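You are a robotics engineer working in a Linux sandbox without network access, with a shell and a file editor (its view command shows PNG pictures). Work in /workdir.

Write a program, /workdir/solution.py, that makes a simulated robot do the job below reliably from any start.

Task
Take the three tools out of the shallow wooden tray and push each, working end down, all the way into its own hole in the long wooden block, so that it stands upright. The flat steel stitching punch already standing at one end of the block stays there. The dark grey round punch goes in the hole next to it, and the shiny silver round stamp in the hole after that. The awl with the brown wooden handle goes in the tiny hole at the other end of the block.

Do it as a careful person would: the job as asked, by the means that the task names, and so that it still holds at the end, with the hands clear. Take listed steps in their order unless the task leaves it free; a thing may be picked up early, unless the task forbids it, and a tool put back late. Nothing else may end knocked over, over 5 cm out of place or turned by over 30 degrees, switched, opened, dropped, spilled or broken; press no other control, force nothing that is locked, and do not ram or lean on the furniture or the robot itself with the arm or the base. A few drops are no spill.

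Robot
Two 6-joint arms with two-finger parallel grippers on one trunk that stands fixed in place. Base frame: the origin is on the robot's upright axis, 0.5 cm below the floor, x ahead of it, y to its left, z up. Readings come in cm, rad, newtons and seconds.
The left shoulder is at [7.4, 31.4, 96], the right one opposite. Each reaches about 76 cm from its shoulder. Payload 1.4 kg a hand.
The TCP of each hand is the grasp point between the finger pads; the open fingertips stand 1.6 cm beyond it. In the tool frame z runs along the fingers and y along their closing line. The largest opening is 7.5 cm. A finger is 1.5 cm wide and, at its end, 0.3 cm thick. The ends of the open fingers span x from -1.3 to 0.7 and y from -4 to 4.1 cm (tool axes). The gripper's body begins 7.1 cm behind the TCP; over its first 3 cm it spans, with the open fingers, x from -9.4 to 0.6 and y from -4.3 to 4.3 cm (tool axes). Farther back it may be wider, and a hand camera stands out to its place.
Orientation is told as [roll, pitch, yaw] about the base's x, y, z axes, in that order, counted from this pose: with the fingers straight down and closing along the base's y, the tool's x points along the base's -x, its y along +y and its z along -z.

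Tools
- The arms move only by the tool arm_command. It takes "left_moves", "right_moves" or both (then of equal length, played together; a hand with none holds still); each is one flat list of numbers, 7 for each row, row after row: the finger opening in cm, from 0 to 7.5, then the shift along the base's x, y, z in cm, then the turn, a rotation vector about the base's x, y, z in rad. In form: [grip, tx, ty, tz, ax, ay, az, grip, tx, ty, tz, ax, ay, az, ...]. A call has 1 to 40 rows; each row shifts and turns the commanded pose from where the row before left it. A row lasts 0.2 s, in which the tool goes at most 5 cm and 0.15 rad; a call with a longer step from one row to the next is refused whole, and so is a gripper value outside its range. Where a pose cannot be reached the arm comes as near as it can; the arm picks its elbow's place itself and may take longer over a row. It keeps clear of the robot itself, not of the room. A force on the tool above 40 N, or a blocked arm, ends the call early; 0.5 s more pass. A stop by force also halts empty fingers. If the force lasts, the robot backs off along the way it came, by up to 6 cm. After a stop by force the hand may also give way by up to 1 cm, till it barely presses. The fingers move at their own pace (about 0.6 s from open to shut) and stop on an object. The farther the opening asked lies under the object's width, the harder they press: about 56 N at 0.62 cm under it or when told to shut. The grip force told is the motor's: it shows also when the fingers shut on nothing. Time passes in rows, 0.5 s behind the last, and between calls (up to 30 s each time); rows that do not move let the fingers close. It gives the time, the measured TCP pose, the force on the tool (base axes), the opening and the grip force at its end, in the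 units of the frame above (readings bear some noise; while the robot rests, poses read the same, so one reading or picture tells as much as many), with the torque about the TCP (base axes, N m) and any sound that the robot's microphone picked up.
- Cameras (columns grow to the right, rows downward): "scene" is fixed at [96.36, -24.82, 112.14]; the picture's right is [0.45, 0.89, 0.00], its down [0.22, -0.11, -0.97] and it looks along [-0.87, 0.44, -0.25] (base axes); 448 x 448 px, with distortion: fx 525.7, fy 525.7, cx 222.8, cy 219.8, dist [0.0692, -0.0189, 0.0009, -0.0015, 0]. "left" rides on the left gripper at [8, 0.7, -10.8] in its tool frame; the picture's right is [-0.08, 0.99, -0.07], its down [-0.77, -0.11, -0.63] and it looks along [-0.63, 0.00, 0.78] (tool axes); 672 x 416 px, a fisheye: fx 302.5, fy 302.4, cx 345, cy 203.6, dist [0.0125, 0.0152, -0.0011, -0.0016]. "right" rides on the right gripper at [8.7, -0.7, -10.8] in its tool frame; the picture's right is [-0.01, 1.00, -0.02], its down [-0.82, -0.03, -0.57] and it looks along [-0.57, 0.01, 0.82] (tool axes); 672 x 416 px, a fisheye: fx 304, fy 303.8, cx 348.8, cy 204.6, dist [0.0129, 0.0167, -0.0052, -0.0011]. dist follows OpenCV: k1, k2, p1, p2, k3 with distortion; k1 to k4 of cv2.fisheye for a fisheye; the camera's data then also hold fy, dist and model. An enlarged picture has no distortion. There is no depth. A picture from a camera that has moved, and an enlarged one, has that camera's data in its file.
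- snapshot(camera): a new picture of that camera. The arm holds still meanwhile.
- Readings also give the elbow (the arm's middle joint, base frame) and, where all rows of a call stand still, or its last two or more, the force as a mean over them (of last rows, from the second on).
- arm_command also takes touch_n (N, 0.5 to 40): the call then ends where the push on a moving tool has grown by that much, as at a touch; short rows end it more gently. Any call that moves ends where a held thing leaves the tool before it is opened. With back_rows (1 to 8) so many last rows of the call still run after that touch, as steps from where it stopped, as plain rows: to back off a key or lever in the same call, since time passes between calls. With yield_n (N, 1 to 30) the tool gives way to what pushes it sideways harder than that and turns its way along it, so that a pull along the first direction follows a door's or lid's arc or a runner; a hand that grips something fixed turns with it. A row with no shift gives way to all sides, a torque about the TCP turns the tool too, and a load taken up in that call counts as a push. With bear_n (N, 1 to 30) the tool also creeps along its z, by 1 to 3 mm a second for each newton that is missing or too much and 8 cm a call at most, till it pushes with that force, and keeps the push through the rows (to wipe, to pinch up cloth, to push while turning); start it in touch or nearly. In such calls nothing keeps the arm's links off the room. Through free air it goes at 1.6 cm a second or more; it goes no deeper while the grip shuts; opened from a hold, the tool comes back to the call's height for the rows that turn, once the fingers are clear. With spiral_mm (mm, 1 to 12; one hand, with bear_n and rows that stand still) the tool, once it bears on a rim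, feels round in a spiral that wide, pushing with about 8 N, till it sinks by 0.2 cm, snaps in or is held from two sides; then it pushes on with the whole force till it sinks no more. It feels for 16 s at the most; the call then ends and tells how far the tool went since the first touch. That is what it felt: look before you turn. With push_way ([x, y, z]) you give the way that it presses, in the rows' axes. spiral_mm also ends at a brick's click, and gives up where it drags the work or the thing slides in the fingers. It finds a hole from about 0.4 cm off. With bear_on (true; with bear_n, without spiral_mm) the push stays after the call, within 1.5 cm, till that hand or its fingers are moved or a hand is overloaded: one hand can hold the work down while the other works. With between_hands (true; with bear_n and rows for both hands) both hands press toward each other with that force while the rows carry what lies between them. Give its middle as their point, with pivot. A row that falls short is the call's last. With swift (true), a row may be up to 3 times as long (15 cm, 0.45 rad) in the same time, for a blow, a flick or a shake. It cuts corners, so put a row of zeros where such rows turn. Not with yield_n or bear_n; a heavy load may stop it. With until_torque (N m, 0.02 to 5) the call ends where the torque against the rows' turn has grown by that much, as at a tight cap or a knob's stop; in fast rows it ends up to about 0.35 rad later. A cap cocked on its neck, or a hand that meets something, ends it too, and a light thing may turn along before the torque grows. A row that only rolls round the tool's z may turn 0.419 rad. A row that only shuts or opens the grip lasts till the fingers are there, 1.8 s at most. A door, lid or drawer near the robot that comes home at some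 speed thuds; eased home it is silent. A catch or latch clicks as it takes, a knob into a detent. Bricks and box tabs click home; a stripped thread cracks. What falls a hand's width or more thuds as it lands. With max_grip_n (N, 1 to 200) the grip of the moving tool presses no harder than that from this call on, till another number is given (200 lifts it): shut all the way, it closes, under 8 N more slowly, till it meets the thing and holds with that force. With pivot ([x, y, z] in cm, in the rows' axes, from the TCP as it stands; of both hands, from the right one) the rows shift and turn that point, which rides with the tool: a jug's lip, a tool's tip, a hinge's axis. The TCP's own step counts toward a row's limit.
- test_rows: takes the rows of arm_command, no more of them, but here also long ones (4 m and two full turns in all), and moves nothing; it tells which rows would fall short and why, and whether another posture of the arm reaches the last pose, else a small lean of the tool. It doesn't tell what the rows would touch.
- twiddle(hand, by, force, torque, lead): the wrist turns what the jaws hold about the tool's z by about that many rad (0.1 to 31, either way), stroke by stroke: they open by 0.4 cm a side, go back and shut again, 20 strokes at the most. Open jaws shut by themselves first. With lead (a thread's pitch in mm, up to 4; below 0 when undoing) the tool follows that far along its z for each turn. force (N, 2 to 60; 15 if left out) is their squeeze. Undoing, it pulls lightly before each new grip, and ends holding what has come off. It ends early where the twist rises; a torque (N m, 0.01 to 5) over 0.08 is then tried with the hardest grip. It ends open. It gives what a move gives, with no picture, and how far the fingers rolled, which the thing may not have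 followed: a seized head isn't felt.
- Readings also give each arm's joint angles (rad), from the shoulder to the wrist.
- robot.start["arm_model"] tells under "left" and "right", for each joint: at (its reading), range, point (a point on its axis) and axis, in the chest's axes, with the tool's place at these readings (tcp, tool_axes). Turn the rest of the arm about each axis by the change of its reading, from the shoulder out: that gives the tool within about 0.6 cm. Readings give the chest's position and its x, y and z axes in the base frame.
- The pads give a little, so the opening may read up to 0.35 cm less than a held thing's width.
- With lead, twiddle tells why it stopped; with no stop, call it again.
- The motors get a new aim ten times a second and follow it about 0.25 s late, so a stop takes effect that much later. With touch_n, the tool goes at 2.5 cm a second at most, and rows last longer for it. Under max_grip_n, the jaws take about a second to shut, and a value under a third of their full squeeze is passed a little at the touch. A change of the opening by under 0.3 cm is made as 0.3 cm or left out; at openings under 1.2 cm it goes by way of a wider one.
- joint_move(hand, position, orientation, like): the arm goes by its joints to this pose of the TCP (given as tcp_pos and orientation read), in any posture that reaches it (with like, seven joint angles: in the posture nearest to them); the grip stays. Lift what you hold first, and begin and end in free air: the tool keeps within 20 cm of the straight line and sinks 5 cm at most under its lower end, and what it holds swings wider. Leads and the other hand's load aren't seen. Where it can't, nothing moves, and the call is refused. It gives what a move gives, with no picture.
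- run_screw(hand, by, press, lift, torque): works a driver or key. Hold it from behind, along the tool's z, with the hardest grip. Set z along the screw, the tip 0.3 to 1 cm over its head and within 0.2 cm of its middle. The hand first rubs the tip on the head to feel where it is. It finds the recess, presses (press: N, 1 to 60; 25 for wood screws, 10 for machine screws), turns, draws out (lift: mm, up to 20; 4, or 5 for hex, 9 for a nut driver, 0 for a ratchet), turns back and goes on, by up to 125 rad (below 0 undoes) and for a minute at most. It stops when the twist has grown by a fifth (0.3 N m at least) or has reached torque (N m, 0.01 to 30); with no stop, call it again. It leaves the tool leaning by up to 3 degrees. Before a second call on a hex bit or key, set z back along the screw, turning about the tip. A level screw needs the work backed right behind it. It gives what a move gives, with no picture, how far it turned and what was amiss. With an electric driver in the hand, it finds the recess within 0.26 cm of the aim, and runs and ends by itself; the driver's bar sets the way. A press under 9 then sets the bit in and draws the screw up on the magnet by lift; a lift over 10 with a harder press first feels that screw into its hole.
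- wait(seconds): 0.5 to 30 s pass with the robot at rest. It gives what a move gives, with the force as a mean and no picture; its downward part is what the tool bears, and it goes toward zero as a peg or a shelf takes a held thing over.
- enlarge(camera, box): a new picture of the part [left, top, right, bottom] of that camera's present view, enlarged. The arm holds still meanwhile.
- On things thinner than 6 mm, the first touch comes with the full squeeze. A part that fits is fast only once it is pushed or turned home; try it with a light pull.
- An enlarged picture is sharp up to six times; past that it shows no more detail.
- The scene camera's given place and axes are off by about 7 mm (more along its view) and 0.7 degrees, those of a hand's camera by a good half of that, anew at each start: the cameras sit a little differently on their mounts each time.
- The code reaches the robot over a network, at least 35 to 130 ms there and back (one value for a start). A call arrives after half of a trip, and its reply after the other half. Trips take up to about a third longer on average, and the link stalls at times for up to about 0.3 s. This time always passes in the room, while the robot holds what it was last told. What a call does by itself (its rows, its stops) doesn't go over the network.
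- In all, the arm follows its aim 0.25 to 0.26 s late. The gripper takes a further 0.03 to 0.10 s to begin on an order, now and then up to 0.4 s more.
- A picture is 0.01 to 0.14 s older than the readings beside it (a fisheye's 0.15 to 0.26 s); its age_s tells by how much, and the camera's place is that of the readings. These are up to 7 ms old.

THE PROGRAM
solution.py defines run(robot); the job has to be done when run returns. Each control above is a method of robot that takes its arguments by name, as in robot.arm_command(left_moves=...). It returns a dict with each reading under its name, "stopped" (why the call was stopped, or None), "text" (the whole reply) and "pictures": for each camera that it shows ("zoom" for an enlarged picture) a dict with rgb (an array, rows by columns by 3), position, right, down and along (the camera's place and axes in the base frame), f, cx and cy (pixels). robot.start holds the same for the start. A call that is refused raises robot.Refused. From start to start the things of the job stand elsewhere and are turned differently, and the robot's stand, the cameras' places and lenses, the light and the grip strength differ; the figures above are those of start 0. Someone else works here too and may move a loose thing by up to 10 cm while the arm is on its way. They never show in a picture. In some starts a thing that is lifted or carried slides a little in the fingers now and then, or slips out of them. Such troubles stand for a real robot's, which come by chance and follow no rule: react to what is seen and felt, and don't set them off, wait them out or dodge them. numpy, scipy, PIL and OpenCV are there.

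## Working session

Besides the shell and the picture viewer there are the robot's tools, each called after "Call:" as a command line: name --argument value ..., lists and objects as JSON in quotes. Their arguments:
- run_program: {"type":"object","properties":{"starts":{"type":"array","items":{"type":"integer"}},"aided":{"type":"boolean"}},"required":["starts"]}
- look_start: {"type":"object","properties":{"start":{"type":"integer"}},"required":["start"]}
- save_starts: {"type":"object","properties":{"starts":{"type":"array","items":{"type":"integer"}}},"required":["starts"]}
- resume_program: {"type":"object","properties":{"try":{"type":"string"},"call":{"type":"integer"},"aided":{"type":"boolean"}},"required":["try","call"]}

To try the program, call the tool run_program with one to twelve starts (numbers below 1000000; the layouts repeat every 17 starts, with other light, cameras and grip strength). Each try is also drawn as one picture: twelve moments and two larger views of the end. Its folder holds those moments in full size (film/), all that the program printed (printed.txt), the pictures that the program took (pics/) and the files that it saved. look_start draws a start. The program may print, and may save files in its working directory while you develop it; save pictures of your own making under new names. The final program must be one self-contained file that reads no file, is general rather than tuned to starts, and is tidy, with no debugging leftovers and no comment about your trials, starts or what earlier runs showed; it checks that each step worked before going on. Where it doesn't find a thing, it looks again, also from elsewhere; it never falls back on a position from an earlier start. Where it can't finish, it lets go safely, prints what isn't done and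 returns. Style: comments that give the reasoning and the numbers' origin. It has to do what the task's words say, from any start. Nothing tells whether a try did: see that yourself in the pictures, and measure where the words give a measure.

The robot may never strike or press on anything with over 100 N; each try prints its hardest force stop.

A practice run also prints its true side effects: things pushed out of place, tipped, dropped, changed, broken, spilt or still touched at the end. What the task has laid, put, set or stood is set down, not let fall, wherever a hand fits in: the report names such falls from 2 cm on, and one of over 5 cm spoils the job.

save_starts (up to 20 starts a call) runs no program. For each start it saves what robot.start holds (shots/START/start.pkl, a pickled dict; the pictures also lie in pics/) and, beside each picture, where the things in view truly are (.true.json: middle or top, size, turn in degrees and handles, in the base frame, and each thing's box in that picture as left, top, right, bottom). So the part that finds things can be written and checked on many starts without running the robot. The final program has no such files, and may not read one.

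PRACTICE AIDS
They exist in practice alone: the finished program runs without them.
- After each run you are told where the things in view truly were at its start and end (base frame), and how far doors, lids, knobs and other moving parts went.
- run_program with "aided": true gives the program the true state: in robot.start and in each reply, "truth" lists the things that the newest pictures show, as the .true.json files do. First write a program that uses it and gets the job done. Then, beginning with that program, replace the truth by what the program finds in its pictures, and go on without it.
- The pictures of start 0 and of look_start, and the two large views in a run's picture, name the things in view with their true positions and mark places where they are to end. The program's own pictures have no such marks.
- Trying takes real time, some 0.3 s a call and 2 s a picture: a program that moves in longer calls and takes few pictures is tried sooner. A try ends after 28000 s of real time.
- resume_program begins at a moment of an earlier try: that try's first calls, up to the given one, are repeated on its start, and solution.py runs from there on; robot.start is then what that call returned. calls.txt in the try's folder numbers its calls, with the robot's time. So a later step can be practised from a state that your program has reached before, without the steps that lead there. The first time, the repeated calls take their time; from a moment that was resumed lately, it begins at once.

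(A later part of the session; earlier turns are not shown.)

View /workdir/dev/m.png

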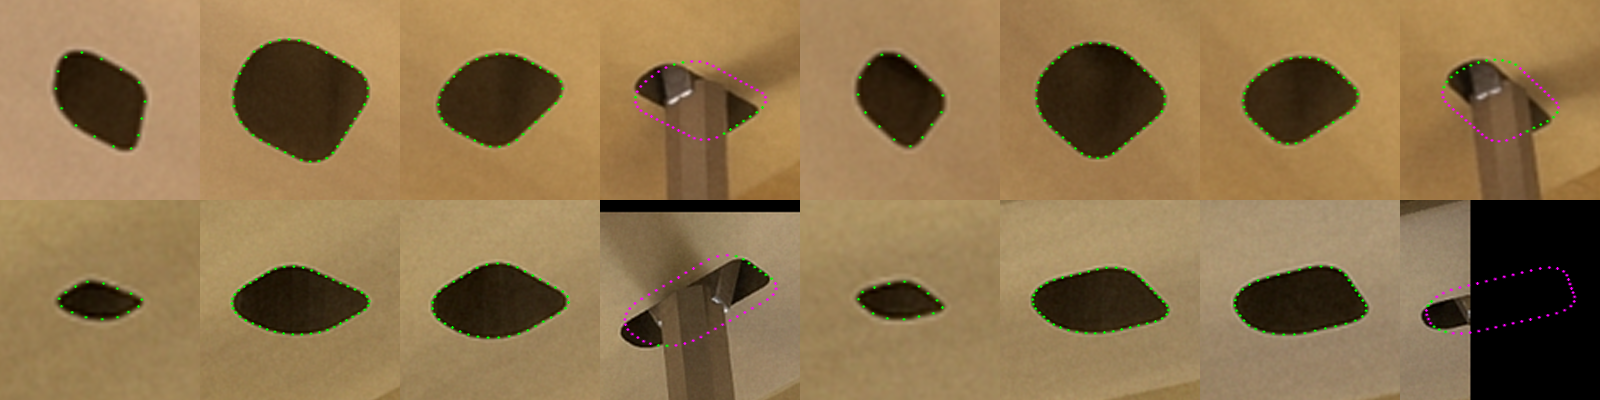

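```bash
cd /workdir && ls . dev src runs && cat dev/base0.py && cat src/a_head.py src/b_things.py
```

```text
.:
dev
pics
runs
shots
solution.py
src
start0

dev:
base0.py
e1.py
e2.py
e3.py
feas.py
fing0.py
fing1.py
holes0.py
kin0.py
lib.py
m.png
m_left.png
m_right.png
m_scene.png
mont.py
prof0.py
summ.py
t1.py
t2.py

runs:
002_start2
003_start2
004_start2
004_start29
006_start0
006_start12
006_start13
006_start3
006_start4
006_start6
006_start7
006_start8

src:
a_head.py
b_things.py
c_vision.py
import numpy as np, cv2, time, pickle
from scipy.spatial.transform import Rotation as Rot
from scipy import ndimage, optimize
UP=np.array([0.,0,1]); R0=np.diag([-1.,1,-1])
def unit(v):
    v=np.asarray(v,float); return v/np.linalg.norm(v,axis=-1,keepdims=True)
def rot(v): return Rot.from_rotvec(v).as_matrix()
def rotvec(R): return Rot.from_matrix(R).as_rotvec()
def heading(a): return np.array([np.cos(a),np.sin(a),0.])
LO=np.array([-2.5,-1.536,0.24,-1.536,-1.536,-2.059]); HI=np.array([2.5,2.059,3.054,1.536,1.536,2.059])
BASE={'left':np.array([6,30,96.]),'right':np.array([6,-30,96.])}
def fk(h,q):
    e=heading(q[0]); N=np.cross(UP,e)
    d=lambda t: np.sin(t)*e+np.cos(t)*UP
    th=q[1]+q[2]+q[3]
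    W=BASE[h]+2*e+26.4*d(q[1])+25.225*d(q[1]+q[2]-0.2403)+7.4*d(th)
    A=d(th+np.pi/2); z=np.cos(q[4])*d(th)+np.sin(q[4])*N; y0=np.cross(z,A)
    x=np.cos(q[5])*A+np.sin(q[5])*y0
    return W+4.4*x+16.63*z, np.column_stack([x,np.cross(z,x),z])
def ik(h,p,R):
    x,z=R[:,0],R[:,2]
    W=p-4.4*x-16.63*z-BASE[h]
    q1=np.arctan2(W[1],W[0]); e=heading(q1); N=np.array([-e[1],e[0],0])
    th=np.arctan2(z@e,z[2])%(2*np.pi); s=np.arcsin(np.clip(z@N,-1,1))
    A=np.cos(th)*e-np.sin(th)*UP
    r=np.arctan2(-A@R[:,1],x@A)
    a,b=W@e-2-7.4*np.sin(th),W[2]-7.4*np.cos(th)
    c=(a*a+b*b-26.4**2-25.225**2)/(2*26.4*25.225)
    if abs(c)>=1: return None
    k=np.arccos(c)
    q2=np.arctan2(a,b)-np.arctan2(25.225*np.sin(k),26.4+25.225*c)
    q3=k+0.2403
    return np.array([q1,q2,q3,th-q2-q3,s,r])
def margin(q):
    return -1 if q is None else float(np.minimum(q-LO,HI-q).min())
def pose(r,h):
    return np.array(r[h+'_tcp_pos'],float), Rot.from_euler('xyz',r[h+'_orientation']).as_matrix()@R0
class Cam:
    def __init__(s,pic):
        s.rgb=pic.get('rgb'); s.p=np.array(pic['position'],float)
        M=np.column_stack([pic['right'],pic['down'],pic['along']]); u,_,v=np.linalg.svd(M); s.R=u@v
        s.f=np.array([pic['f'],pic.get('fy',pic['f'])]); s.c=np.array([pic['cx'],pic['cy']]); s.model=pic.get('model'); s.k=np.array(pic.get('dist',[0]*4))
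    def proj_c(s,X):
        if s.model=='fisheye':
            r=np.hypot(X[...,0],X[...,1])+1e-9; t=np.arctan2(r,X[...,2]); k=s.k
            td=t*(1+k[0]*t**2+k[1]*t**4+k[2]*t**6+k[3]*t**8)
            return X[...,:2]*(td/r)[...,None]*s.f+s.c
        return X[...,:2]/X[...,2:]*s.f+s.c
    def proj(s,P): return s.proj_c((np.asarray(P,float)-s.p)@s.R)
    def ray(s,uv):
        m=(np.asarray(uv,float)-s.c)/s.f
        if s.model=='fisheye':
            td=np.linalg.norm(m,axis=-1,keepdims=True)+1e-9; t=td.copy(); k=s.k
            for _ in range(8): t=td/(1+k[0]*t**2+k[1]*t**4+k[2]*t**6+k[3]*t**8)
            d=np.concatenate([m/td*np.sin(t),np.cos(t)],-1)
        else: d=unit(np.concatenate([m,np.ones_like(m[...,:1])],-1))
        return d@s.R.T
    def hit(s,uv,z):
        d=s.ray(uv); return s.p+d*((z-s.p[2])/d[...,2:])
class Arm:
    def __init__(s,robot,h):
        s.robot,s.h=robot,h; s.g=7.5; s.take(robot.start)
        c=Cam(robot.start['pictures'][h]); s.lens=c
        s.cp=s.R.T@(c.p-s.p); s.cR=s.R.T@c.R
    def take(s,r):
        s.r=r; s.p,s.R=pose(r,s.h); s.gap=r[s.h+'_finger_gap']; s.F=np.array(r[s.h+'_wrist_force']); return r
    def send(s,rows,**kw):
        for i in range(0,len(rows),40):
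            r=s.take(s.robot.arm_command(**{s.h+'_moves':[float(x) for row in rows[i:i+40] for x in row]},**kw))
            extra=[l for l in r['text'].split('\n') if not l.startswith(('left_','right_','chest','time_s','truth')) and 'joints allow' not in l]
            if r['stopped'] or extra: print('   !!',s.h,r['stopped'],extra)
            if r['stopped']: break
        return r
    def path(s,poses,**kw):
        rows=[]; p,R=s.p,s.R
        for p1,R1 in poses:
            rows.append([s.g,*(p1-p),*rotvec(R1@R.T)]); p,R=p1,R1
        r=s.send(rows,**kw)
        print(f'  {s.h} t={r["time_s"]} to',p.round(2),'err',(s.p-p).round(2),np.degrees(rotvec(s.R@R.T)).round(1),'F',s.F,'gap',s.gap)
        return r
    def line(s,p,R=None,step=3.,**kw):
        R=s.R if R is None else R
        d=p-s.p; w=rotvec(R@s.R.T); n=int(max(np.linalg.norm(d)/step,np.linalg.norm(w)/0.1))+1
        return s.path([(s.p+d*i/n,rot(w*i/n)@s.R) for i in range(1,n+1)],**kw)
    def swing(s,p,R,**kw):
        q0,q1=ik(s.h,s.p,s.R),ik(s.h,p,R); n=2
        while True:
            P=[fk(s.h,q0+(q1-q0)*(0.5-0.5*np.cos(np.pi*i/n))) for i in range(n+1)]
            if all(np.linalg.norm(b[0]-a[0])<4.5 and np.linalg.norm(rotvec(b[1]@a[1].T))<0.14 for a,b in zip(P,P[1:])): break
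            n+=1
        return s.path(P[1:],**kw)
    def grip(s,g,**kw):
        s.g=g; return s.send([[g,0,0,0,0,0,0]],**kw)
    def cam(s):
        c=s.lens; c.p=s.p+s.R@s.cp; c.R=s.R@s.cR; return c
    def zoom(s,P,half):
        u,v=s.cam().proj(P)
        u=np.clip(u,half,672-half); v=np.clip(v,half,416-half)
        return s.robot.enlarge(camera=s.h,box=[int(u-half),int(v-half),int(u-half)+2*half,int(v-half)+2*half])
def hold_R(t,side,a,sign):
    # t tip direction, side: unit vector from the axis to the hand; t = sin a z + sign cos a x
    z=np.sin(a)*t-np.cos(a)*side; x=sign*(np.cos(a)*t+np.sin(a)*side)
    return np.column_stack([x,np.cross(z,x),z])
"""Stand the awl, the stamp and the round punch in their holes of the tool block.

The wrists cannot turn a lying tool upright in one grasp, and one arm seldom
reaches both tray and block. So one hand lifts a tool near its middle, the other
takes it over at its rear end and lowers it into its hole, and the first watches
from the side. The arms' readings are off by up to a centimetre and some degrees
while the holes leave 2 mm of play, so every fine move is made from what a hand's
own camera sees: known outlines are fitted to the edges in enlarged pictures.

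Lengths are in cm, angles in rad. A pose is a pair (place, matrix of axes).
"""
import itertools

import cv2
import numpy as np
from scipy.spatial import cKDTree
from scipy.spatial.transform import Rotation

DEG = np.pi / 180
UP = np.array([0.0, 0.0, 1.0])


# ------------------------------------------------------------------ geometry

def unit(v):
    v = np.asarray(v, float)
    return v / (np.linalg.norm(v, axis=-1, keepdims=True) + 1e-12)


def rot(vector):
    return Rotation.from_rotvec(vector).as_matrix()


def rotvec(matrix):
    return Rotation.from_matrix(matrix).as_rotvec()


def heading(angle):
    return np.array([np.cos(angle), np.sin(angle), 0.0])


def azimuth(v):
    return np.arctan2(v[1], v[0])


def across(v, axis):
    """The part of v at right angles to the unit vector axis."""
    return v - (v @ axis) * axis


def turn_between(a, b):
    """Rotation vector of the shortest turn from direction a to direction b."""
    normal = np.cross(a, b)
    return unit(normal) * np.arctan2(np.linalg.norm(normal), a @ b)


def frame(x, z):
    """Axes with this x, and z as near to the given one as it can be."""
    x = unit(x)
    z = unit(across(z, x))
    return np.column_stack([x, np.cross(z, x), z])


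def compose(a, b):
    return a[0] + a[1] @ b[0], a[1] @ b[1]


def inverse(a):
    return -a[1].T @ a[0], a[1].T


def placed(pose, points):
    return pose[0] + np.asarray(points, float) @ pose[1].T


# -------------------------------------------------------------------- shapes
# All shapes were measured in enlarged pictures. An outline is a list of points
# with their tangents, in the thing's own frame, as seen from the place `eye`.

class Tool:
    """A round tool. Its frame has the origin at the working end, x to the rear."""

    signed = False      # it may be lighter or darker than what lies behind it

    def __init__(self, name, hole, profile, rims, front_grip, rear_grip):
        self.name, self.hole = name, hole
        self.stations, self.radii = np.array(profile, float).T
        self.length = self.stations[-1]
        self.rims = rims
        self.front_grip, self.rear_grip = front_grip, rear_grip

    def radius(self, station):
        return np.interp(station, self.stations, self.radii)

    def outline(self, eye, step, part=None):
        first, last = part or (0.0, self.length)
        s = np.arange(first + step / 2, last, step)
        r = self.radius(s)
        slope = (self.radius(s + 1e-3) - self.radius(s - 1e-3)) / 2e-3
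        away = max(np.hypot(eye[1], eye[2]), 1e-6)
        axis = np.array([1.0, 0, 0])
        near = np.array([0, eye[1], eye[2]]) / away
        side = np.cross(axis, near)
        # On the outline the surface's normal is at right angles to the line of sight.
        cos = (r + slope * (eye[0] - s)) / away
        seen = np.abs(cos) < 0.9
        s, r, slope, cos = (a[seen, None] for a in (s, r, slope, cos))
        points, tangents = [], []
        for sign in (-1, 1):
            out = cos * near + sign * np.sqrt(1 - cos ** 2) * side
            points.append(s * axis + r * out)
            tangents.append(axis + slope * out)
        # Of a rim, the far half is outline where its face shows, else the near half.
        for station, radius, faces in self.rims:
            if first <= station <= last:
                half = -near if (eye[0] - station) * faces > 0 else near
                a = np.linspace(-1, 1, max(3, int(2.5 * radius / step)))[:, None]
                points.append(station * axis + radius * (np.cos(a) * half + np.sin(a) * side))
                tangents.append(np.cos(a) * side - np.sin(a) * half)
        return np.vstack(points), np.vstack(tangents)


# Profiles are (distance from the working end, radius); rims add the way they face.
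AWL = Tool("awl", 0,
           [(0, .03), (4.35, .09), (4.36, .48), (5.4, .48), (5.41, .54), (6.8, .8), (9.1, 1.36),
            (9.9, 1.42), (10.4, 1.3), (11.1, .98), (11.5, .7)],
           [(0, .03, -1), (4.36, .48, -1), (4.36, .48, 1), (11.5, .7, 1)], 5.3, 9.4)
STAMP = Tool("round stamp", 1,
             [(0, .5), (.15, .5), (.16, .6), (.9, .6), (2.1, .35), (9, .36), (9.1, .33), (10.5, .33)],
             [(.16, .6, -1), (10.5, .33, 1)], 3.8, 8.4)
PUNCH = Tool("round punch", 2,
             [(0, .21), (2.7, .5), (9.6, .5), (10, .45)],
             [(0, .21, -1), (10, .45, 1)], 3.8, 8.2)
TOOLS = (AWL, STAMP, PUNCH)


class Block:
    """The openings in the block's top. Its frame has the origin in the middle of
    that face, x toward the stitching punch and z up."""

    signed = True       # an opening is always darker than the wood around it
    SIZE = np.array([20.0, 5.5, 4.0])
    DEPTH = 3.2
    # Place along x, length, width, corner radii at the -x and the +x side.
    HOLES = [(-7.2, .55, .55, .23, .13), (-2.4, 1.55, 1.55, .66, .38),
             (2.4, 1.35, 1.35, .58, .33), (7.2, 1.95, 1.25, .55, .33)]

    def hole(self, pose, index):
        return placed(pose, [self.HOLES[index][0], 0, 0])

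    def outline(self, eye, step, part=None):
        points, tangents = [], []
        for index in part or range(len(self.HOLES)):
            x, length, width, *radii = self.HOLES[index]
            a = np.linspace(0, 2 * np.pi, 96, endpoint=False) + 0.01
            out = np.column_stack([np.cos(a), np.sin(a)])
            r = np.where(out[:, :1] < 0, *radii)
            ring = np.sign(out) * (np.array([length, width]) / 2 - r) + r * out
            ring = np.vstack([ring, ring[:1]])
            way = np.r_[0, np.cumsum(np.linalg.norm(np.diff(ring, axis=0), axis=1))]
            at = np.linspace(0, way[-1], max(10, int(way[-1] / step)), endpoint=False)
            here, ahead = (np.column_stack([x + np.interp(w, way, ring[:, 0]),
                                            np.interp(w, way, ring[:, 1]), 0 * w])
                           for w in (at, at + 0.01))
            points.append(here)
            tangents.append(unit(ahead - here))
        return np.vstack(points), np.vstack(tangents)


BLOCK = Block()
```

```bash
cd /workdir && cat src/c_vision.py && cat dev/lib.py && cat dev/t1.py dev/t2.py
```

```text
# -------------------------------------------------------------------- vision

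class View:
    """An enlarged picture (so without distortion) with its camera and its edges."""

    def __init__(self, picture, shift=0.0):
        self.rgb = np.asarray(picture["rgb"], np.float32)
        self.eye = np.asarray(picture["position"], float) + shift
        self.axes = frame(picture["right"], np.asarray(picture["along"], float))
        self.f = picture["f"]
        self.centre = np.array([picture["cx"], picture["cy"]])
        self.size = np.array(self.rgb.shape[1::-1])
        self._find_edges()

    def _find_edges(self):
        """Colour edges to a fraction of a pixel. Their weight levels off at a few
        times the picture's own grain: the outline of the mirror-like stamp against
        wood is faint, and has to count as much as the highlights inside it."""
        smooth = cv2.GaussianBlur(self.rgb, (0, 0), 0.8)
        gx, gy = (cv2.Scharr(smooth, cv2.CV_32F, *d) / 32 for d in ((1, 0), (0, 1)))
        xx, yy, xy = (gx * gx).sum(2), (gy * gy).sum(2), (gx * gy).sum(2)
        size = np.sqrt((xx + yy + np.hypot(xx - yy, 2 * xy)) / 2)
        angle = np.arctan2(*(cv2.GaussianBlur(a, (0, 0), 0.8) for a in (2 * xy, xx - yy))) / 2
        nx, ny = np.cos(angle), np.sin(angle)
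        v, u = np.indices(size.shape, np.float32)
        before, after = (cv2.remap(size, u + k * nx, v + k * ny, cv2.INTER_LINEAR) for k in (-1, 1))
        grain = max(np.percentile(size, 35), 0.5)
        # Sharpening leaves a faint echo beside each strong edge; drop those.
        strongest = cv2.dilate(size, np.ones((5, 5), np.uint8))
        ridge = (size >= before) & (size > after) & (size > 2.5 * grain) & (size > 0.2 * strongest)
        size, before, after = size[ridge], before[ridge], after[ridge]
        normal = np.column_stack([nx[ridge], ny[ridge]])
        offset = (after - before) / (2 * (2 * size - before - after))
        lighter = gx[ridge].sum(1) * normal[:, 0] + gy[ridge].sum(1) * normal[:, 1]
        self.edges = np.column_stack([u[ridge], v[ridge]]) + normal * offset[:, None]
        self.normals = np.where(lighter[:, None] < 0, -normal, normal)   # dark to light
        self.weights = size ** 2 / (size ** 2 + (4 * grain) ** 2)
        self.tree = cKDTree(self.edges)

    def pixels(self, points):
        local = (np.asarray(points, float) - self.eye) @ self.axes
        return self.centre + self.f * local[..., :2] / np.maximum(local[..., 2:], 0.1)

    def on_plane(self, pixels, plane):
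        """Where these pixels' rays meet the xy plane of the pose `plane`, in its frame."""
        rays = np.column_stack([(pixels - self.centre) / self.f, np.ones(len(pixels))])
        rays = rays @ self.axes.T @ plane[1]
        eye = placed(inverse(plane), self.eye)
        far = -eye[2] / np.where(np.abs(rays[:, 2:]) < 1e-6, 1e-6, rays[:, 2:])
        return eye[:2] + rays[:, :2] * np.where(far > 0, far, 1e4)

    def inside(self, pixels):
        return np.all((pixels > 2) & (pixels < self.size - 3), axis=-1)

    def colours(self, points):
        u, v = np.clip(self.pixels(points).round(), 0, self.size - 1).astype(int).T
        return self.rgb[v, u]

    def drawn(self, pose, points, tangents):
        """An outline's pixels and its normals in the picture."""
        pixels = self.pixels(placed(pose, points))
        way = unit(self.pixels(placed(pose, points + 0.01 * tangents)) - pixels)
        return pixels, np.column_stack([-way[:, 1], way[:, 0]])

    def outline(self, shape, pose, step, part):
        return shape.outline(placed(inverse(pose), self.eye), step, part)

    def pull(self, pixels, normals, blur, signed):
        """For each outline point: how far along its normal the best edge near it
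        lies (pixels), and how well that edge backs it (0 to 1)."""
        far, near = self.tree.query(pixels, k=10, distance_upper_bound=2.5 * blur + 1)
        found = np.isfinite(far)
        near = np.where(found, near, 0)
        offset = np.einsum("nki,ni->nk", self.edges[near] - pixels[:, None], normals)
        agree = np.einsum("nki,ni->nk", self.normals[near], normals)
        agree = np.clip(((agree if signed else np.abs(agree)) - 0.85) / 0.12, 0, 1)
        backing = found * agree * self.weights[near] * np.exp(-0.5 * (offset / blur) ** 2)
        best = np.arange(len(pixels)), backing.argmax(1)
        return offset[best], backing[best]

    def support(self, shape, pose, part=None):
        """The share of an outline that has an edge within about a pixel."""
        drawn = self.drawn(pose, *self.outline(shape, pose, 0.08, part))
        return float(self.pull(*drawn, 1.2, shape.signed)[1].mean())


class Chart:
    """A view's edges, cast on a plane and sorted by direction, so that an outline
    can be tried at all shifts within `reach` of the plane's origin at once."""

    WAYS = 24

    def __init__(self, view, plane, reach, margin, cell, signed):
        self.view, self.plane, self.cell = view, plane, cell
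        self.ways = self.WAYS if signed else self.WAYS // 2
        self.reach = np.ceil(np.broadcast_to(reach, 2) / cell).astype(int)
        self.margin = int(margin / cell)
        size = 2 * (self.reach + self.margin) + 1
        places, ways = self._cast(view.edges, view.normals)
        cells = (places / cell).round().astype(int) + size // 2
        on = np.all((cells >= 0) & (cells < size), axis=1)
        cells, ways, weights = cells[on], ways[on], view.weights[on]
        maps = np.zeros((self.ways, *size), np.float32)
        for step in (-1, 0, 1):
            way = ways.round() + step
            share = weights * np.clip(1.7 - np.abs(way - ways), 0, 1)
            np.maximum.at(maps, (way.astype(int) % self.ways, *cells.T), share)
        spread = np.ones((3, 3), np.uint8)
        for layer in maps:
            wide = cv2.dilate(layer, spread)
            layer[:] = np.maximum(np.maximum(layer, 0.9 * wide), 0.5 * cv2.dilate(wide, spread))
            layer -= 0.5 * cv2.blur(layer, (21, 21))    # clutter backs any outline a little
        self.windows = np.lib.stride_tricks.sliding_window_view(
            (100 * maps).astype(np.int8), 2 * self.reach + 1, axis=(1, 2))

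    def _cast(self, pixels, normals):
        places = self.view.on_plane(pixels, self.plane)
        way = self.view.on_plane(pixels + normals[:, ::-1] * [0.5, -0.5], self.plane) - places
        return places, np.arctan2(way[:, 1], way[:, 0]) * self.WAYS / (2 * np.pi)

    def scores(self, shape, pose, part=None, scale=1.0):
        """How well the shape's outline is backed at each shift from this pose."""
        outline = self.view.outline(shape, pose, 3 * self.cell, part)
        places, ways = self._cast(*self.view.drawn(pose, *outline))
        cells = np.clip((scale * places / self.cell).round().astype(int) + self.margin, 0, 2 * self.margin)
        hits = self.windows[ways.round().astype(int) % self.ways, cells[:, 0], cells[:, 1]]
        return hits.sum(0, dtype=np.int16).astype(np.float32) / (100 * len(hits))

    def peak(self, scores):
        """The best score and its shift in the base frame."""
        at = np.unravel_index(scores.argmax(), scores.shape)
        return float(scores[at]), self.plane[1][:, :2] @ ((np.array(at) - self.reach) * self.cell)


def fit(shape, pose, sights, slack=1.0, tilt=0.1, blurs=(3, 2, 2, 1.5, 1.5, 1, 1, 1)):
    """Draw a pose onto the edges of one or more views (Gauss-Newton).

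    A sight is (view, link, part): link leads from the pose's frame to the view's.
    slack (cm) and tilt (rad) tell how far off the pose may be; they decide what the
    pictures leave open. Outline points count as good to a pixel: single ones are
    better, but their errors are not independent."""
    prior = np.diag(1 / np.repeat([slack, tilt], 3) ** 2)
    moved, pivot = np.zeros(6), None
    for blur in blurs:
        matrix, vector = prior.copy(), -prior @ moved
        for view, link, part in sights:
            seen = compose(link, pose)
            points, tangents = view.outline(shape, seen, 0.08, part)
            pivot = points.mean(0) if pivot is None else pivot
            pixels, normals = view.drawn(seen, points, tangents)
            offset, backing = view.pull(pixels, normals, blur, shape.signed)
            # Pixels along the normal for each cm that a point moves, in the shape's axes.
            slope = np.column_stack([((view.pixels(placed(seen, points + 0.01 * e)) - pixels) * normals).sum(1)
                                     for e in np.eye(3)]) / 0.01
            rows = np.hstack([slope, np.cross(points - pivot, slope)])
            matrix += rows.T @ (rows * backing[:, None])
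            vector += rows.T @ (offset * backing)
        step = np.linalg.solve(matrix, vector)
        moved += step
        turn = rot(step[3:])
        pose = compose(pose, (pivot + step[:3] - turn @ pivot, turn))
    return pose


SAME = (np.zeros(3), np.eye(3))


def looks_like(view, tool, pose):
    """Tell the tools from wooden things and from each other by colour. Against the
    wood beside it, steel has far more blue for its red, whatever the light."""
    s = np.linspace(6, 9.5, 15) if tool is AWL else np.linspace(1, 7.5, 25)
    side = unit(np.cross(pose[1][:, 0], pose[0] - view.eye))
    middle = pose[0] + s[:, None] * pose[1][:, 0]
    width = tool.radius(s)[:, None] * side
    own = view.colours(np.vstack([middle + k * width for k in (-.6, -.3, 0, .3, .6)])) + 5
    beside = view.colours(np.vstack([middle + k * (width + 0.7 * side) for k in (-1, 1)])) + 5
    blue = np.median(own[:, 2] / own[:, 0]) / np.median(beside[:, 2] / beside[:, 0])
    green = np.median(own[:, 1] / own[:, 0])
    light = np.percentile(own[:, 0], 70) / np.median(beside[:, 0])
    return blue, green, light


def find_lying(view, tool, middle, reach, cell):
    """The best pose of a tool lying level within `reach` of this place of its middle."""
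    chart = Chart(view, (middle, np.eye(3)), reach, 7.5, cell, False)
    found = []
    for angle in np.linspace(0, 2 * np.pi, int(14 / cell), endpoint=False):    # a cell and a bit at the ends
        pose = middle - tool.length / 2 * heading(angle), frame(heading(angle), UP)
        score, shift = chart.peak(chart.scores(tool, pose))
        found.append((score, (pose[0] + shift, pose[1])))
    scores = np.array([score for score, _ in found])
    peaks = np.flatnonzero((scores >= np.roll(scores, 1)) & (scores >= np.roll(scores, -1)))
    fits = [fit(tool, found[i][1], [(view, SAME, None)], blurs=(4, 3, 3, 2, 2, 1.5, 1.5, 1, 1))
            for i in sorted(peaks, key=lambda i: -scores[i])[:4] if scores[i] > 0.25]
    return sorted([(view.support(tool, pose), pose) for pose in fits], key=lambda f: -f[0])


def find_block(view, middle, reach, angles):
    """The block's pose and its support, sought within `reach` of this middle.

    Each opening is sought by itself; then the four are put together in a row, with
    some give, since the plane's height and tilt are only roughly known."""
    cell = max(0.04, np.max(reach) / 350)
    chart = Chart(view, (middle, np.eye(3)), np.asarray(reach) + 8.0, 1.5, cell, True)
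    places = np.array([hole[0] for hole in Block.HOLES])
    give = np.ones((2 * int(0.22 / cell) + 1,) * 2, np.uint8)
    best = (-np.inf,)
    for group in np.array_split(angles, int(np.ptp(angles) / (30 * DEG)) + 1):
        axes = frame(heading(group.mean()), UP)
        maps = [chart.scores(BLOCK, (middle - x * axes[:, 0], axes), [i]) for i, x in enumerate(places)]
        loose = [cv2.dilate(m, give)[::2, ::2] for m in maps]
        for angle, scale in itertools.product(group, np.arange(0.88, 1.13, 0.03)):
            steps = (scale * places[:, None] * heading(angle)[:2] / (2 * cell)).round().astype(int)
            total = sum(np.roll(m, -step, (0, 1)) for m, step in zip(loose, steps))
            at = np.unravel_index(total.argmax(), total.shape)
            if total[at] > best[0]:
                best = total[at], 2 * (steps + at), maps
    spots, trust = [], []
    for at, scores in zip(*best[1:]):
        near = np.zeros_like(scores)
        near[tuple(slice(max(k - len(give) // 2 - 1, 0), max(k + len(give) // 2 + 2, 0)) for k in at)] = 1
        score, shift = chart.peak(near * scores)
        spots.append(middle + shift)
        trust.append(max(score - 0.2, 1e-3))
    way, centre = np.polyfit(places, np.array(spots), 1, w=trust)
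    # A row that seems too long is nearer than the plane.
    scale = np.clip(np.linalg.norm(way), 0.85, 1.15)
    pose = view.eye + (centre - view.eye) / scale, frame(heading(azimuth(way)), UP)
    pose = fit(BLOCK, pose, [(view, SAME, None)], blurs=(4, 3, 2, 1.5, 1, 1, 0.7, 0.7))
    return view.support(BLOCK, pose), pose


import json,glob,sys,time,pickle,os
from PIL import Image
exec(''.join(open(f).read() for f in sorted(glob.glob('/workdir/src/[a-y]_*.py'))))
def pic(f):
    d=json.load(open(f.replace('.png','.json'))); d['rgb']=np.array(Image.open(f).convert('RGB')); return d
def truth(s):
    th={}
    for c in ['scene','left','right']:
        for t in json.load(open(f'/workdir/shots/{s%17}/pics/000_{c}.true.json'))['things']: th.setdefault(t['name'],t)
    return th
TN={'awl':'scratch awl','round stamp':'star stamp','round punch':'round hole punch'}
def overlay(view,items,crop=True,size=400,edges=False):
    D=[view.drawn(pose,*view.outline(sh,pose,0.12,part))+(sh,) for sh,pose,part in items]
    if crop:
        P=np.vstack([d[0] for d in D]); c=(P.min(0)+P.max(0))/2; w=min((P.max(0)-P.min(0)).max()/2+15,400)
    else: c=view.size/2; w=336
    k=size/(2*w); M=np.array([[k,0,size/2-k*c[0]],[0,k,size/2-k*c[1]]])
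    im=cv2.warpAffine(view.rgb.astype(np.uint8),M,(size,size),flags=cv2.INTER_CUBIC)
    if edges:
        for p,wt in zip(view.edges*k+M[:,2],view.weights):
            if 0<=p[0]<size-1 and 0<=p[1]<size-1: im[int(p[1]+.5),int(p[0]+.5)]=(0,255*wt,255)
    for px,n,sh in D:
        b=view.pull(px,n,1.2,sh.signed)[1]
        for p,bb in zip(px*k+M[:,2],b): cv2.circle(im,tuple(np.clip(p*8,-1e5,1e5).round().astype(int)),6,(0,255,0) if bb>0.4 else (255,0,255),-1,cv2.LINE_AA,3)
    return im
def label(im,t): cv2.putText(im,t,(3,13),0,0.42,(0,255,255),1,cv2.LINE_AA); return im
def sheet(ims,cols,out='/workdir/dev/m.png'):
    ims=list(ims)
    while len(ims)%cols: ims.append(ims[0]*0)
    Image.fromarray(np.vstack([np.hstack(ims[i:i+cols]) for i in range(0,len(ims),cols)])).save(out)
np.set_printoptions(suppress=True,precision=2,linewidth=200)
exec(open('/workdir/dev/lib.py').read())
ims=[]
for s in [0,3,4,6,7,8,12,13]:
    T=truth(s); fs=sorted(glob.glob(f'runs/006_start{s}/pics/*zoom.png'))
    for f,tool in zip(fs[2:],(PUNCH,STAMP,AWL)):
        t0=time.time(); v=View(pic(f)); t1=time.time(); c=np.array(T[TN[tool.name]]['centre'])
        r=find_lying(v,tool,c,6,0.08)
        sc,p=r[0]
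        print(s,tool.name,[round(x[0],2) for x in r],placed(p,[tool.length/2,0,0])-c,p[1][:,0],np.array(looks_like(v,tool,p)),round(t1-t0,2),round(time.time()-t1,2))
        if s in (0,4,6,8): ims.append(label(overlay(v,[(tool,p,None)]),f'{s} {sc:.2f}'))
sheet(ims,4)
exec(open('/workdir/dev/lib.py').read())
ims=[]
for s in [0,3,4,6,7,8,12,13]:
    T=truth(s); fs=sorted(glob.glob(f'runs/006_start{s}/pics/*zoom.png'))
    c=np.array(T['tool block']['centre'])+[0,0,2]
    for f,y in zip(fs[:2],(-16,16)):
        v=View(pic(f)); t1=time.time()
        sc,p=find_block(v,np.array([50,y,84.]),np.array([18,26]),np.arange(0,360,2.5)*DEG)
        print(s,y,round(sc,2),p[0]-c,rotvec(p[1]@rot(-UP*DEG*(T['tool block']['yaw']+180)))/DEG,round(time.time()-t1,2),[round(v.support(BLOCK,p,[i]),2) for i in range(4)])
for n in ['009','011','018','021']:
    T=truth(2); c=np.array(T['tool block']['centre'])+[0,0,2]
    v=View(pic(f'runs/003_start2/pics/{n}_zoom.png')); t1=time.time()
    sc,p=find_block(v,c,3,np.arange(65,86,2)*DEG)
    print(n,round(sc,2),p[0]-c,rotvec(p[1]@rot(-UP*DEG*75))/DEG,round(time.time()-t1,2),[round(v.support(BLOCK,p,[i]),2) for i in range(4)])
    ims+=[overlay(v,[(BLOCK,p,[i])],size=200) for i in range(4)]
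sheet(ims,8)
# finger strips
R0=np.diag([-1.,1,-1]); rows=[]
for s,k,h in [(6,2,'left'),(4,2,'left'),(7,2,'left'),(7,0,'right')]:
    d=pickle.load(open(f'shots/{s}/start.pkl','rb')); P=d['pictures'][h]
    hand=(np.array(d[h+'_tcp_pos']),Rotation.from_euler('xyz',d[h+'_orientation']).as_matrix()@R0)
    mount=compose(inverse(hand),(P['position'],frame(P['right'],P['along'])))
    print(mount[0])
```

```bash
cd /workdir && cat dev/e1.py dev/e3.py dev/feas.py; cat dev/summ.py; cat shots/0/pics/000_scene.true.json 2>/dev/null | head -80; ls shots/0 shots/0/pics
```

```text
D=np.radians
def view_pose(arm,P,az,el,dist):
    a=np.cos(el)*heading(az)-np.sin(el)*UP
    r=unit(np.cross(UP,a)); Rc=np.column_stack([r,np.cross(a,r),a])
    R=Rc@arm.cR.T
    return P-dist*a-R@arm.cp,R
def best_view(arm,P,az0,el0,d0):
    best=None
    for az in az0+D(np.arange(-40,41,10)):
        for el in el0+D(np.arange(-30,11,5)):
            for d in d0+np.arange(-3,13,3):
                p,R=view_pose(arm,P,az,el,d); q=ik(arm.h,p,R)
                if margin(q)<0.12 or q[2]<0.6 or p[2]<zt+13: continue
                c=abs(az-az0)+2*abs(el-el0)+0.03*abs(d-d0)
                if best is None or c<best[0]: best=(c,p,R,np.degrees([az,el]),d)
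    print('view',best[3:])
    return best[1:3]
def run(robot):
    global zt
    T={t['name']:t for t in robot.start['truth']}
    L,Rr=Arm(robot,'left'),Arm(robot,'right')
    tray=np.array(T['finished work tray']['centre']); blk=np.array(T['tool block']['centre']); zt=blk[2]-2
    hole=np.array(T['star stamp hole']['top'])+[0,0,3.2]
    nrm=D(T['tool block']['yaw']+90)
    d=tray-BASE['left']; az=np.arctan2(d[1],d[0])
    L.swing(*best_view(L,tray,az,D(60),30))
    robot.snapshot(camera='left'); L.zoom(tray,125)
    L.grip(0); L.zoom(L.p+1.0*L.R[:,2],60); L.grip(7.5)
    d=hole-BASE['right']; az=np.arctan2(d[1],d[0])
    for a,daz,hh in [(45,0,12),(60,0.3,12),(35,-0.2,14),(45,0,11)]:
        R=hold_R(-UP,-heading(az+daz),D(a),1)
        if margin(ik('right',hole+UP*hh,R))<0.05: continue
        Rr.swing(hole+UP*hh,R)
        Rr.zoom(hole+UP*2,135)
    for da in (0,0.4):
        L.swing(*best_view(L,hole+3*UP,nrm-D(50)+da,D(35),32))
        L.zoom(hole+3*UP,80)
    robot.snapshot(camera='left')
    L.zoom(Rr.p-5*Rr.R[:,2],140)
    for ax in range(3):
        p0=Rr.p.copy(); Ra=Rr.R.copy(); c=0
        for st in [0.1,0.1,0.1,0.1,0.2,0,-0.1,-0.1,-0.1,-0.1,-0.2]:
            v=np.zeros(3); v[ax]=st; c+=st
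            r=Rr.send([[7.5,*v,0,0,0]])
            print(ax,round(c,2),(Rr.p-p0).round(2),np.degrees(rotvec(Rr.R@Ra.T)).round(2),Rr.F,r['time_s'])
    for i in range(3):
        r=Rr.take(robot.wait(seconds=1)); print('wait',(Rr.p-p0).round(2),np.degrees(rotvec(Rr.R@Ra.T)).round(2),Rr.F,r['time_s'])
    Rr.zoom(hole+UP*2,135)
import builtins
def print(*a):
    with open('log.txt','a') as f: builtins.print(*a,file=f)
D=np.radians
def view_pose(arm,P,az,el,dist):
    a=np.cos(el)*heading(az)-np.sin(el)*UP
    r=unit(np.cross(UP,a)); Rc=np.column_stack([r,np.cross(a,r),a])
    R=Rc@arm.cR.T
    return P-dist*a-R@arm.cp,R
def run(robot):
    T={t['name']:t for t in robot.start['truth']}
    L,Rr=Arm(robot,'left'),Arm(robot,'right')
    for A,y in ((Rr,-16),(L,16)):
        p,R=view_pose(A,np.array([27,y,108.]),0,D(35),0)
        print(ik(A.h,p,R))
        A.swing(p,R)
        c=A.lens.c
        robot.enlarge(camera=A.h,box=[int(c[0])-200,0,int(c[0])+200,248])
    for n in ['round hole punch','star stamp','scratch awl']:
        c=np.array(T[n]['centre']); ty=T['finished work tray']['yaw']
        t=heading(D(ty+90)) if 'awl' not in n else heading(D(ty+180+(45 if T[n]['tilt']==86 else 0)))
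        g=c+t*(1.5 if 'awl' not in n else 0)
        best=(-1,)
        for sign in (1,-1):
          for a in range(-25,31,5):
            for roll in range(-10,11,5) if 'awl' not in n else range(-20,21,5):
                R=hold_R(t,rot(t*D(roll))@UP,D(a),sign); p=g-1.2*R[:,2]+UP*5.5
                m=margin(ik('left',p,R))
                sc=min(m,0.25)-0.001*(abs(a)+2*abs(roll))
                if sc>best[0]: best=(sc,p,R,m)
        if len(best)>1 and best[3]>0.05:
            L.swing(best[1],best[2]); L.zoom(c,125)
import sys; sys.path.insert(0,'dev')
from base0 import *
import json
d=pickle.load(open('shots/0/start.pkl','rb'))
for h in BASE:
    p,R=pose(d,h); q=ik(h,p,R); print(q.round(3),d[h+'_joint angles'],fk(h,q)[0]-p,np.abs(fk(h,q)[1]-R).max())
D=np.radians
def truth(s):
    th={}
    for c in ['scene','left','right']:
        for t in json.load(open(f'shots/{s}/pics/000_{c}.true.json'))['things']: th.setdefault(t['name'],t)
    return th
for s in range(17):
    th=truth(s); o=f'{s:2d} '
    for n,hn in [('round hole punch','round hole punch hole'),('star stamp','star stamp hole'),('scratch awl','awl hole')]:
        c=np.array(th[n]['centre'])
        ty=th['finished work tray']['yaw']
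        t=heading(D(ty+90)) if 'awl' not in n else heading(D(ty+180+(45 if th[n]['tilt']==86 else 0)))
        g=c+t*(1.5 if 'awl' not in n else -1)
        for h in BASE:
            best=(-1,)
            for sign in (1,-1):
              for a in range(-25,30,5):
                for roll in range(-10,11,5) if 'awl' not in n else range(-20,21,5):
                    R=hold_R(t,rot(t*D(roll))@UP,D(a),sign); p=g-1.2*R[:,2]
                    m=min(margin(ik(h,p,R)),margin(ik(h,p-4*R[:,2],R)))
                    sc=min(m,0.25)-0.001*(abs(a)+2*abs(roll))
                    if sc>best[0]: best=(sc,m,sign,a,roll)
            o+=f'{h[0]}:'+(f'{best[1]:.2f},{best[2]:+d},{best[3]:+03d},{best[4]:+03d} ' if len(best)>1 else ' '*16)
        o+='| '
    print(o)
import json,pickle,sys
for s in map(int,sys.argv[1:]):
    th={}
    for c in ['scene','left','right']:
        for t in json.load(open(f'shots/{s}/pics/000_{c}.true.json'))['things']:
            th.setdefault(t['name'],t)
    d=pickle.load(open(f'shots/{s}/start.pkl','rb'))
    print('== start',s,d['left_tcp_pos'],d['right_tcp_pos'],d['pictures']['scene']['position'],d['pictures']['scene']['along'], d['chest position'])
    for n,t in th.items():
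        print('   ',n,t.get('centre',t.get('top')),t.get('size'),t.get('yaw'),t.get('tilt'),t.get('foot_top_z'))
{"time_s": 0.0, "things": [{"name": "round hole punch", "centre": [40.2, 27.8, 81.5], "size": [1.0, 1.0, 10.0], "yaw": -96.0, "tilt": 90, "foot_top_z": [81.0, 82.0], "box": [352, 287, 378, 308]}, {"name": "round hole punch hole", "top": [46.7, 1.3, 81.3], "size": [1.3, 1.3], "yaw": -91.0}, {"name": "star stamp", "centre": [39.7, 22.1, 81.5], "size": [1.2, 1.2, 10.5], "yaw": -96.0, "tilt": 91, "foot_top_z": [80.8, 82.2], "box": [320, 293, 366, 322]}, {"name": "star stamp hole", "top": [46.6, -3.5, 81.3], "size": [1.5, 1.5], "yaw": -91.0}, {"name": "scratch awl", "centre": [39.9, 19.5, 82.2], "size": [2.9, 2.9, 11.5], "yaw": 128.0, "tilt": 86, "foot_top_z": [80.4, 84.1], "box": [309, 296, 337, 327]}, {"name": "awl hole", "top": [46.5, -8.3, 81.3], "size": [0.5, 0.5], "yaw": -91.0}, {"name": "stitching punch", "centre": [46.8, 6.1, 86.8], "size": [1.6, 0.9, 11.0], "yaw": -99.0, "tilt": 0, "foot_top_z": [81.3, 92.3], "box": [267, 268, 278, 334]}, {"name": "tool block", "centre": [46.6, -1.1, 82.5], "size": [20.0, 5.5, 4.0], "yaw": -91.0, "tilt": 0, "foot_top_z": [80.5, 84.5], "box": [124, 319, 305, 409]}, {"name": "finished work tray", "centre": [40.5, 22.8, 81.7], "size": [18.9, 13.2, 2.4], "yaw": -96.0, "tilt": 0, "foot_top_z": [80.5, 82.8], "box": [277, 278, 383, 346]}, {"name": "clamp screw", "centre": [62.7, 8.4, 89.0], "handles": [[62.7, 7.9, 89.0]], "moves": "turns", "axis": [-0.11, 0.99, 0.0], "pivot": [62.5, 10.1, 89.0], "now": 0.0, "shut_open": [0.0, 720.0], "box": [372, 322, 413, 383]}, {"name": "opened needle packet", "centre": [62.6, 0.6, 80.6], "corners": [[66.7, -2.1, 80.5], [64.9, 4.9, 80.5], [58.5, 3.2, 80.5], [60.3, -3.7, 80.5]], "top_z": 80.7, "own_corners":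 [[58.5, 3.2, 80.5], [60.3, -3.7, 80.5], [66.7, -2.1, 80.5], [64.9, 4.9, 80.5]], "lies_open": 1.0, "box": [268, 423, 355, 450]}, {"name": "clamp jaw", "centre": [61.8, 16.1, 89.1], "moves": "slides", "axis": [0.11, -0.99, 0.0], "now": 0.0, "shut_open": [0.0, 0.8], "box": [412, 252, 453, 405]}, {"name": "bone folder", "centre": [67.4, -6.6, 80.8], "size": [15.0, 2.3, 0.6], "yaw": -18.0, "tilt": 0, "foot_top_z": [80.4, 81.1]}]}shots/0:
pics
start.pkl

shots/0/pics:
000_left.json
000_left.png
000_left.true.json
000_right.json
000_right.png
000_right.true.json
000_scene.json
000_scene.png
000_scene.true.json
```

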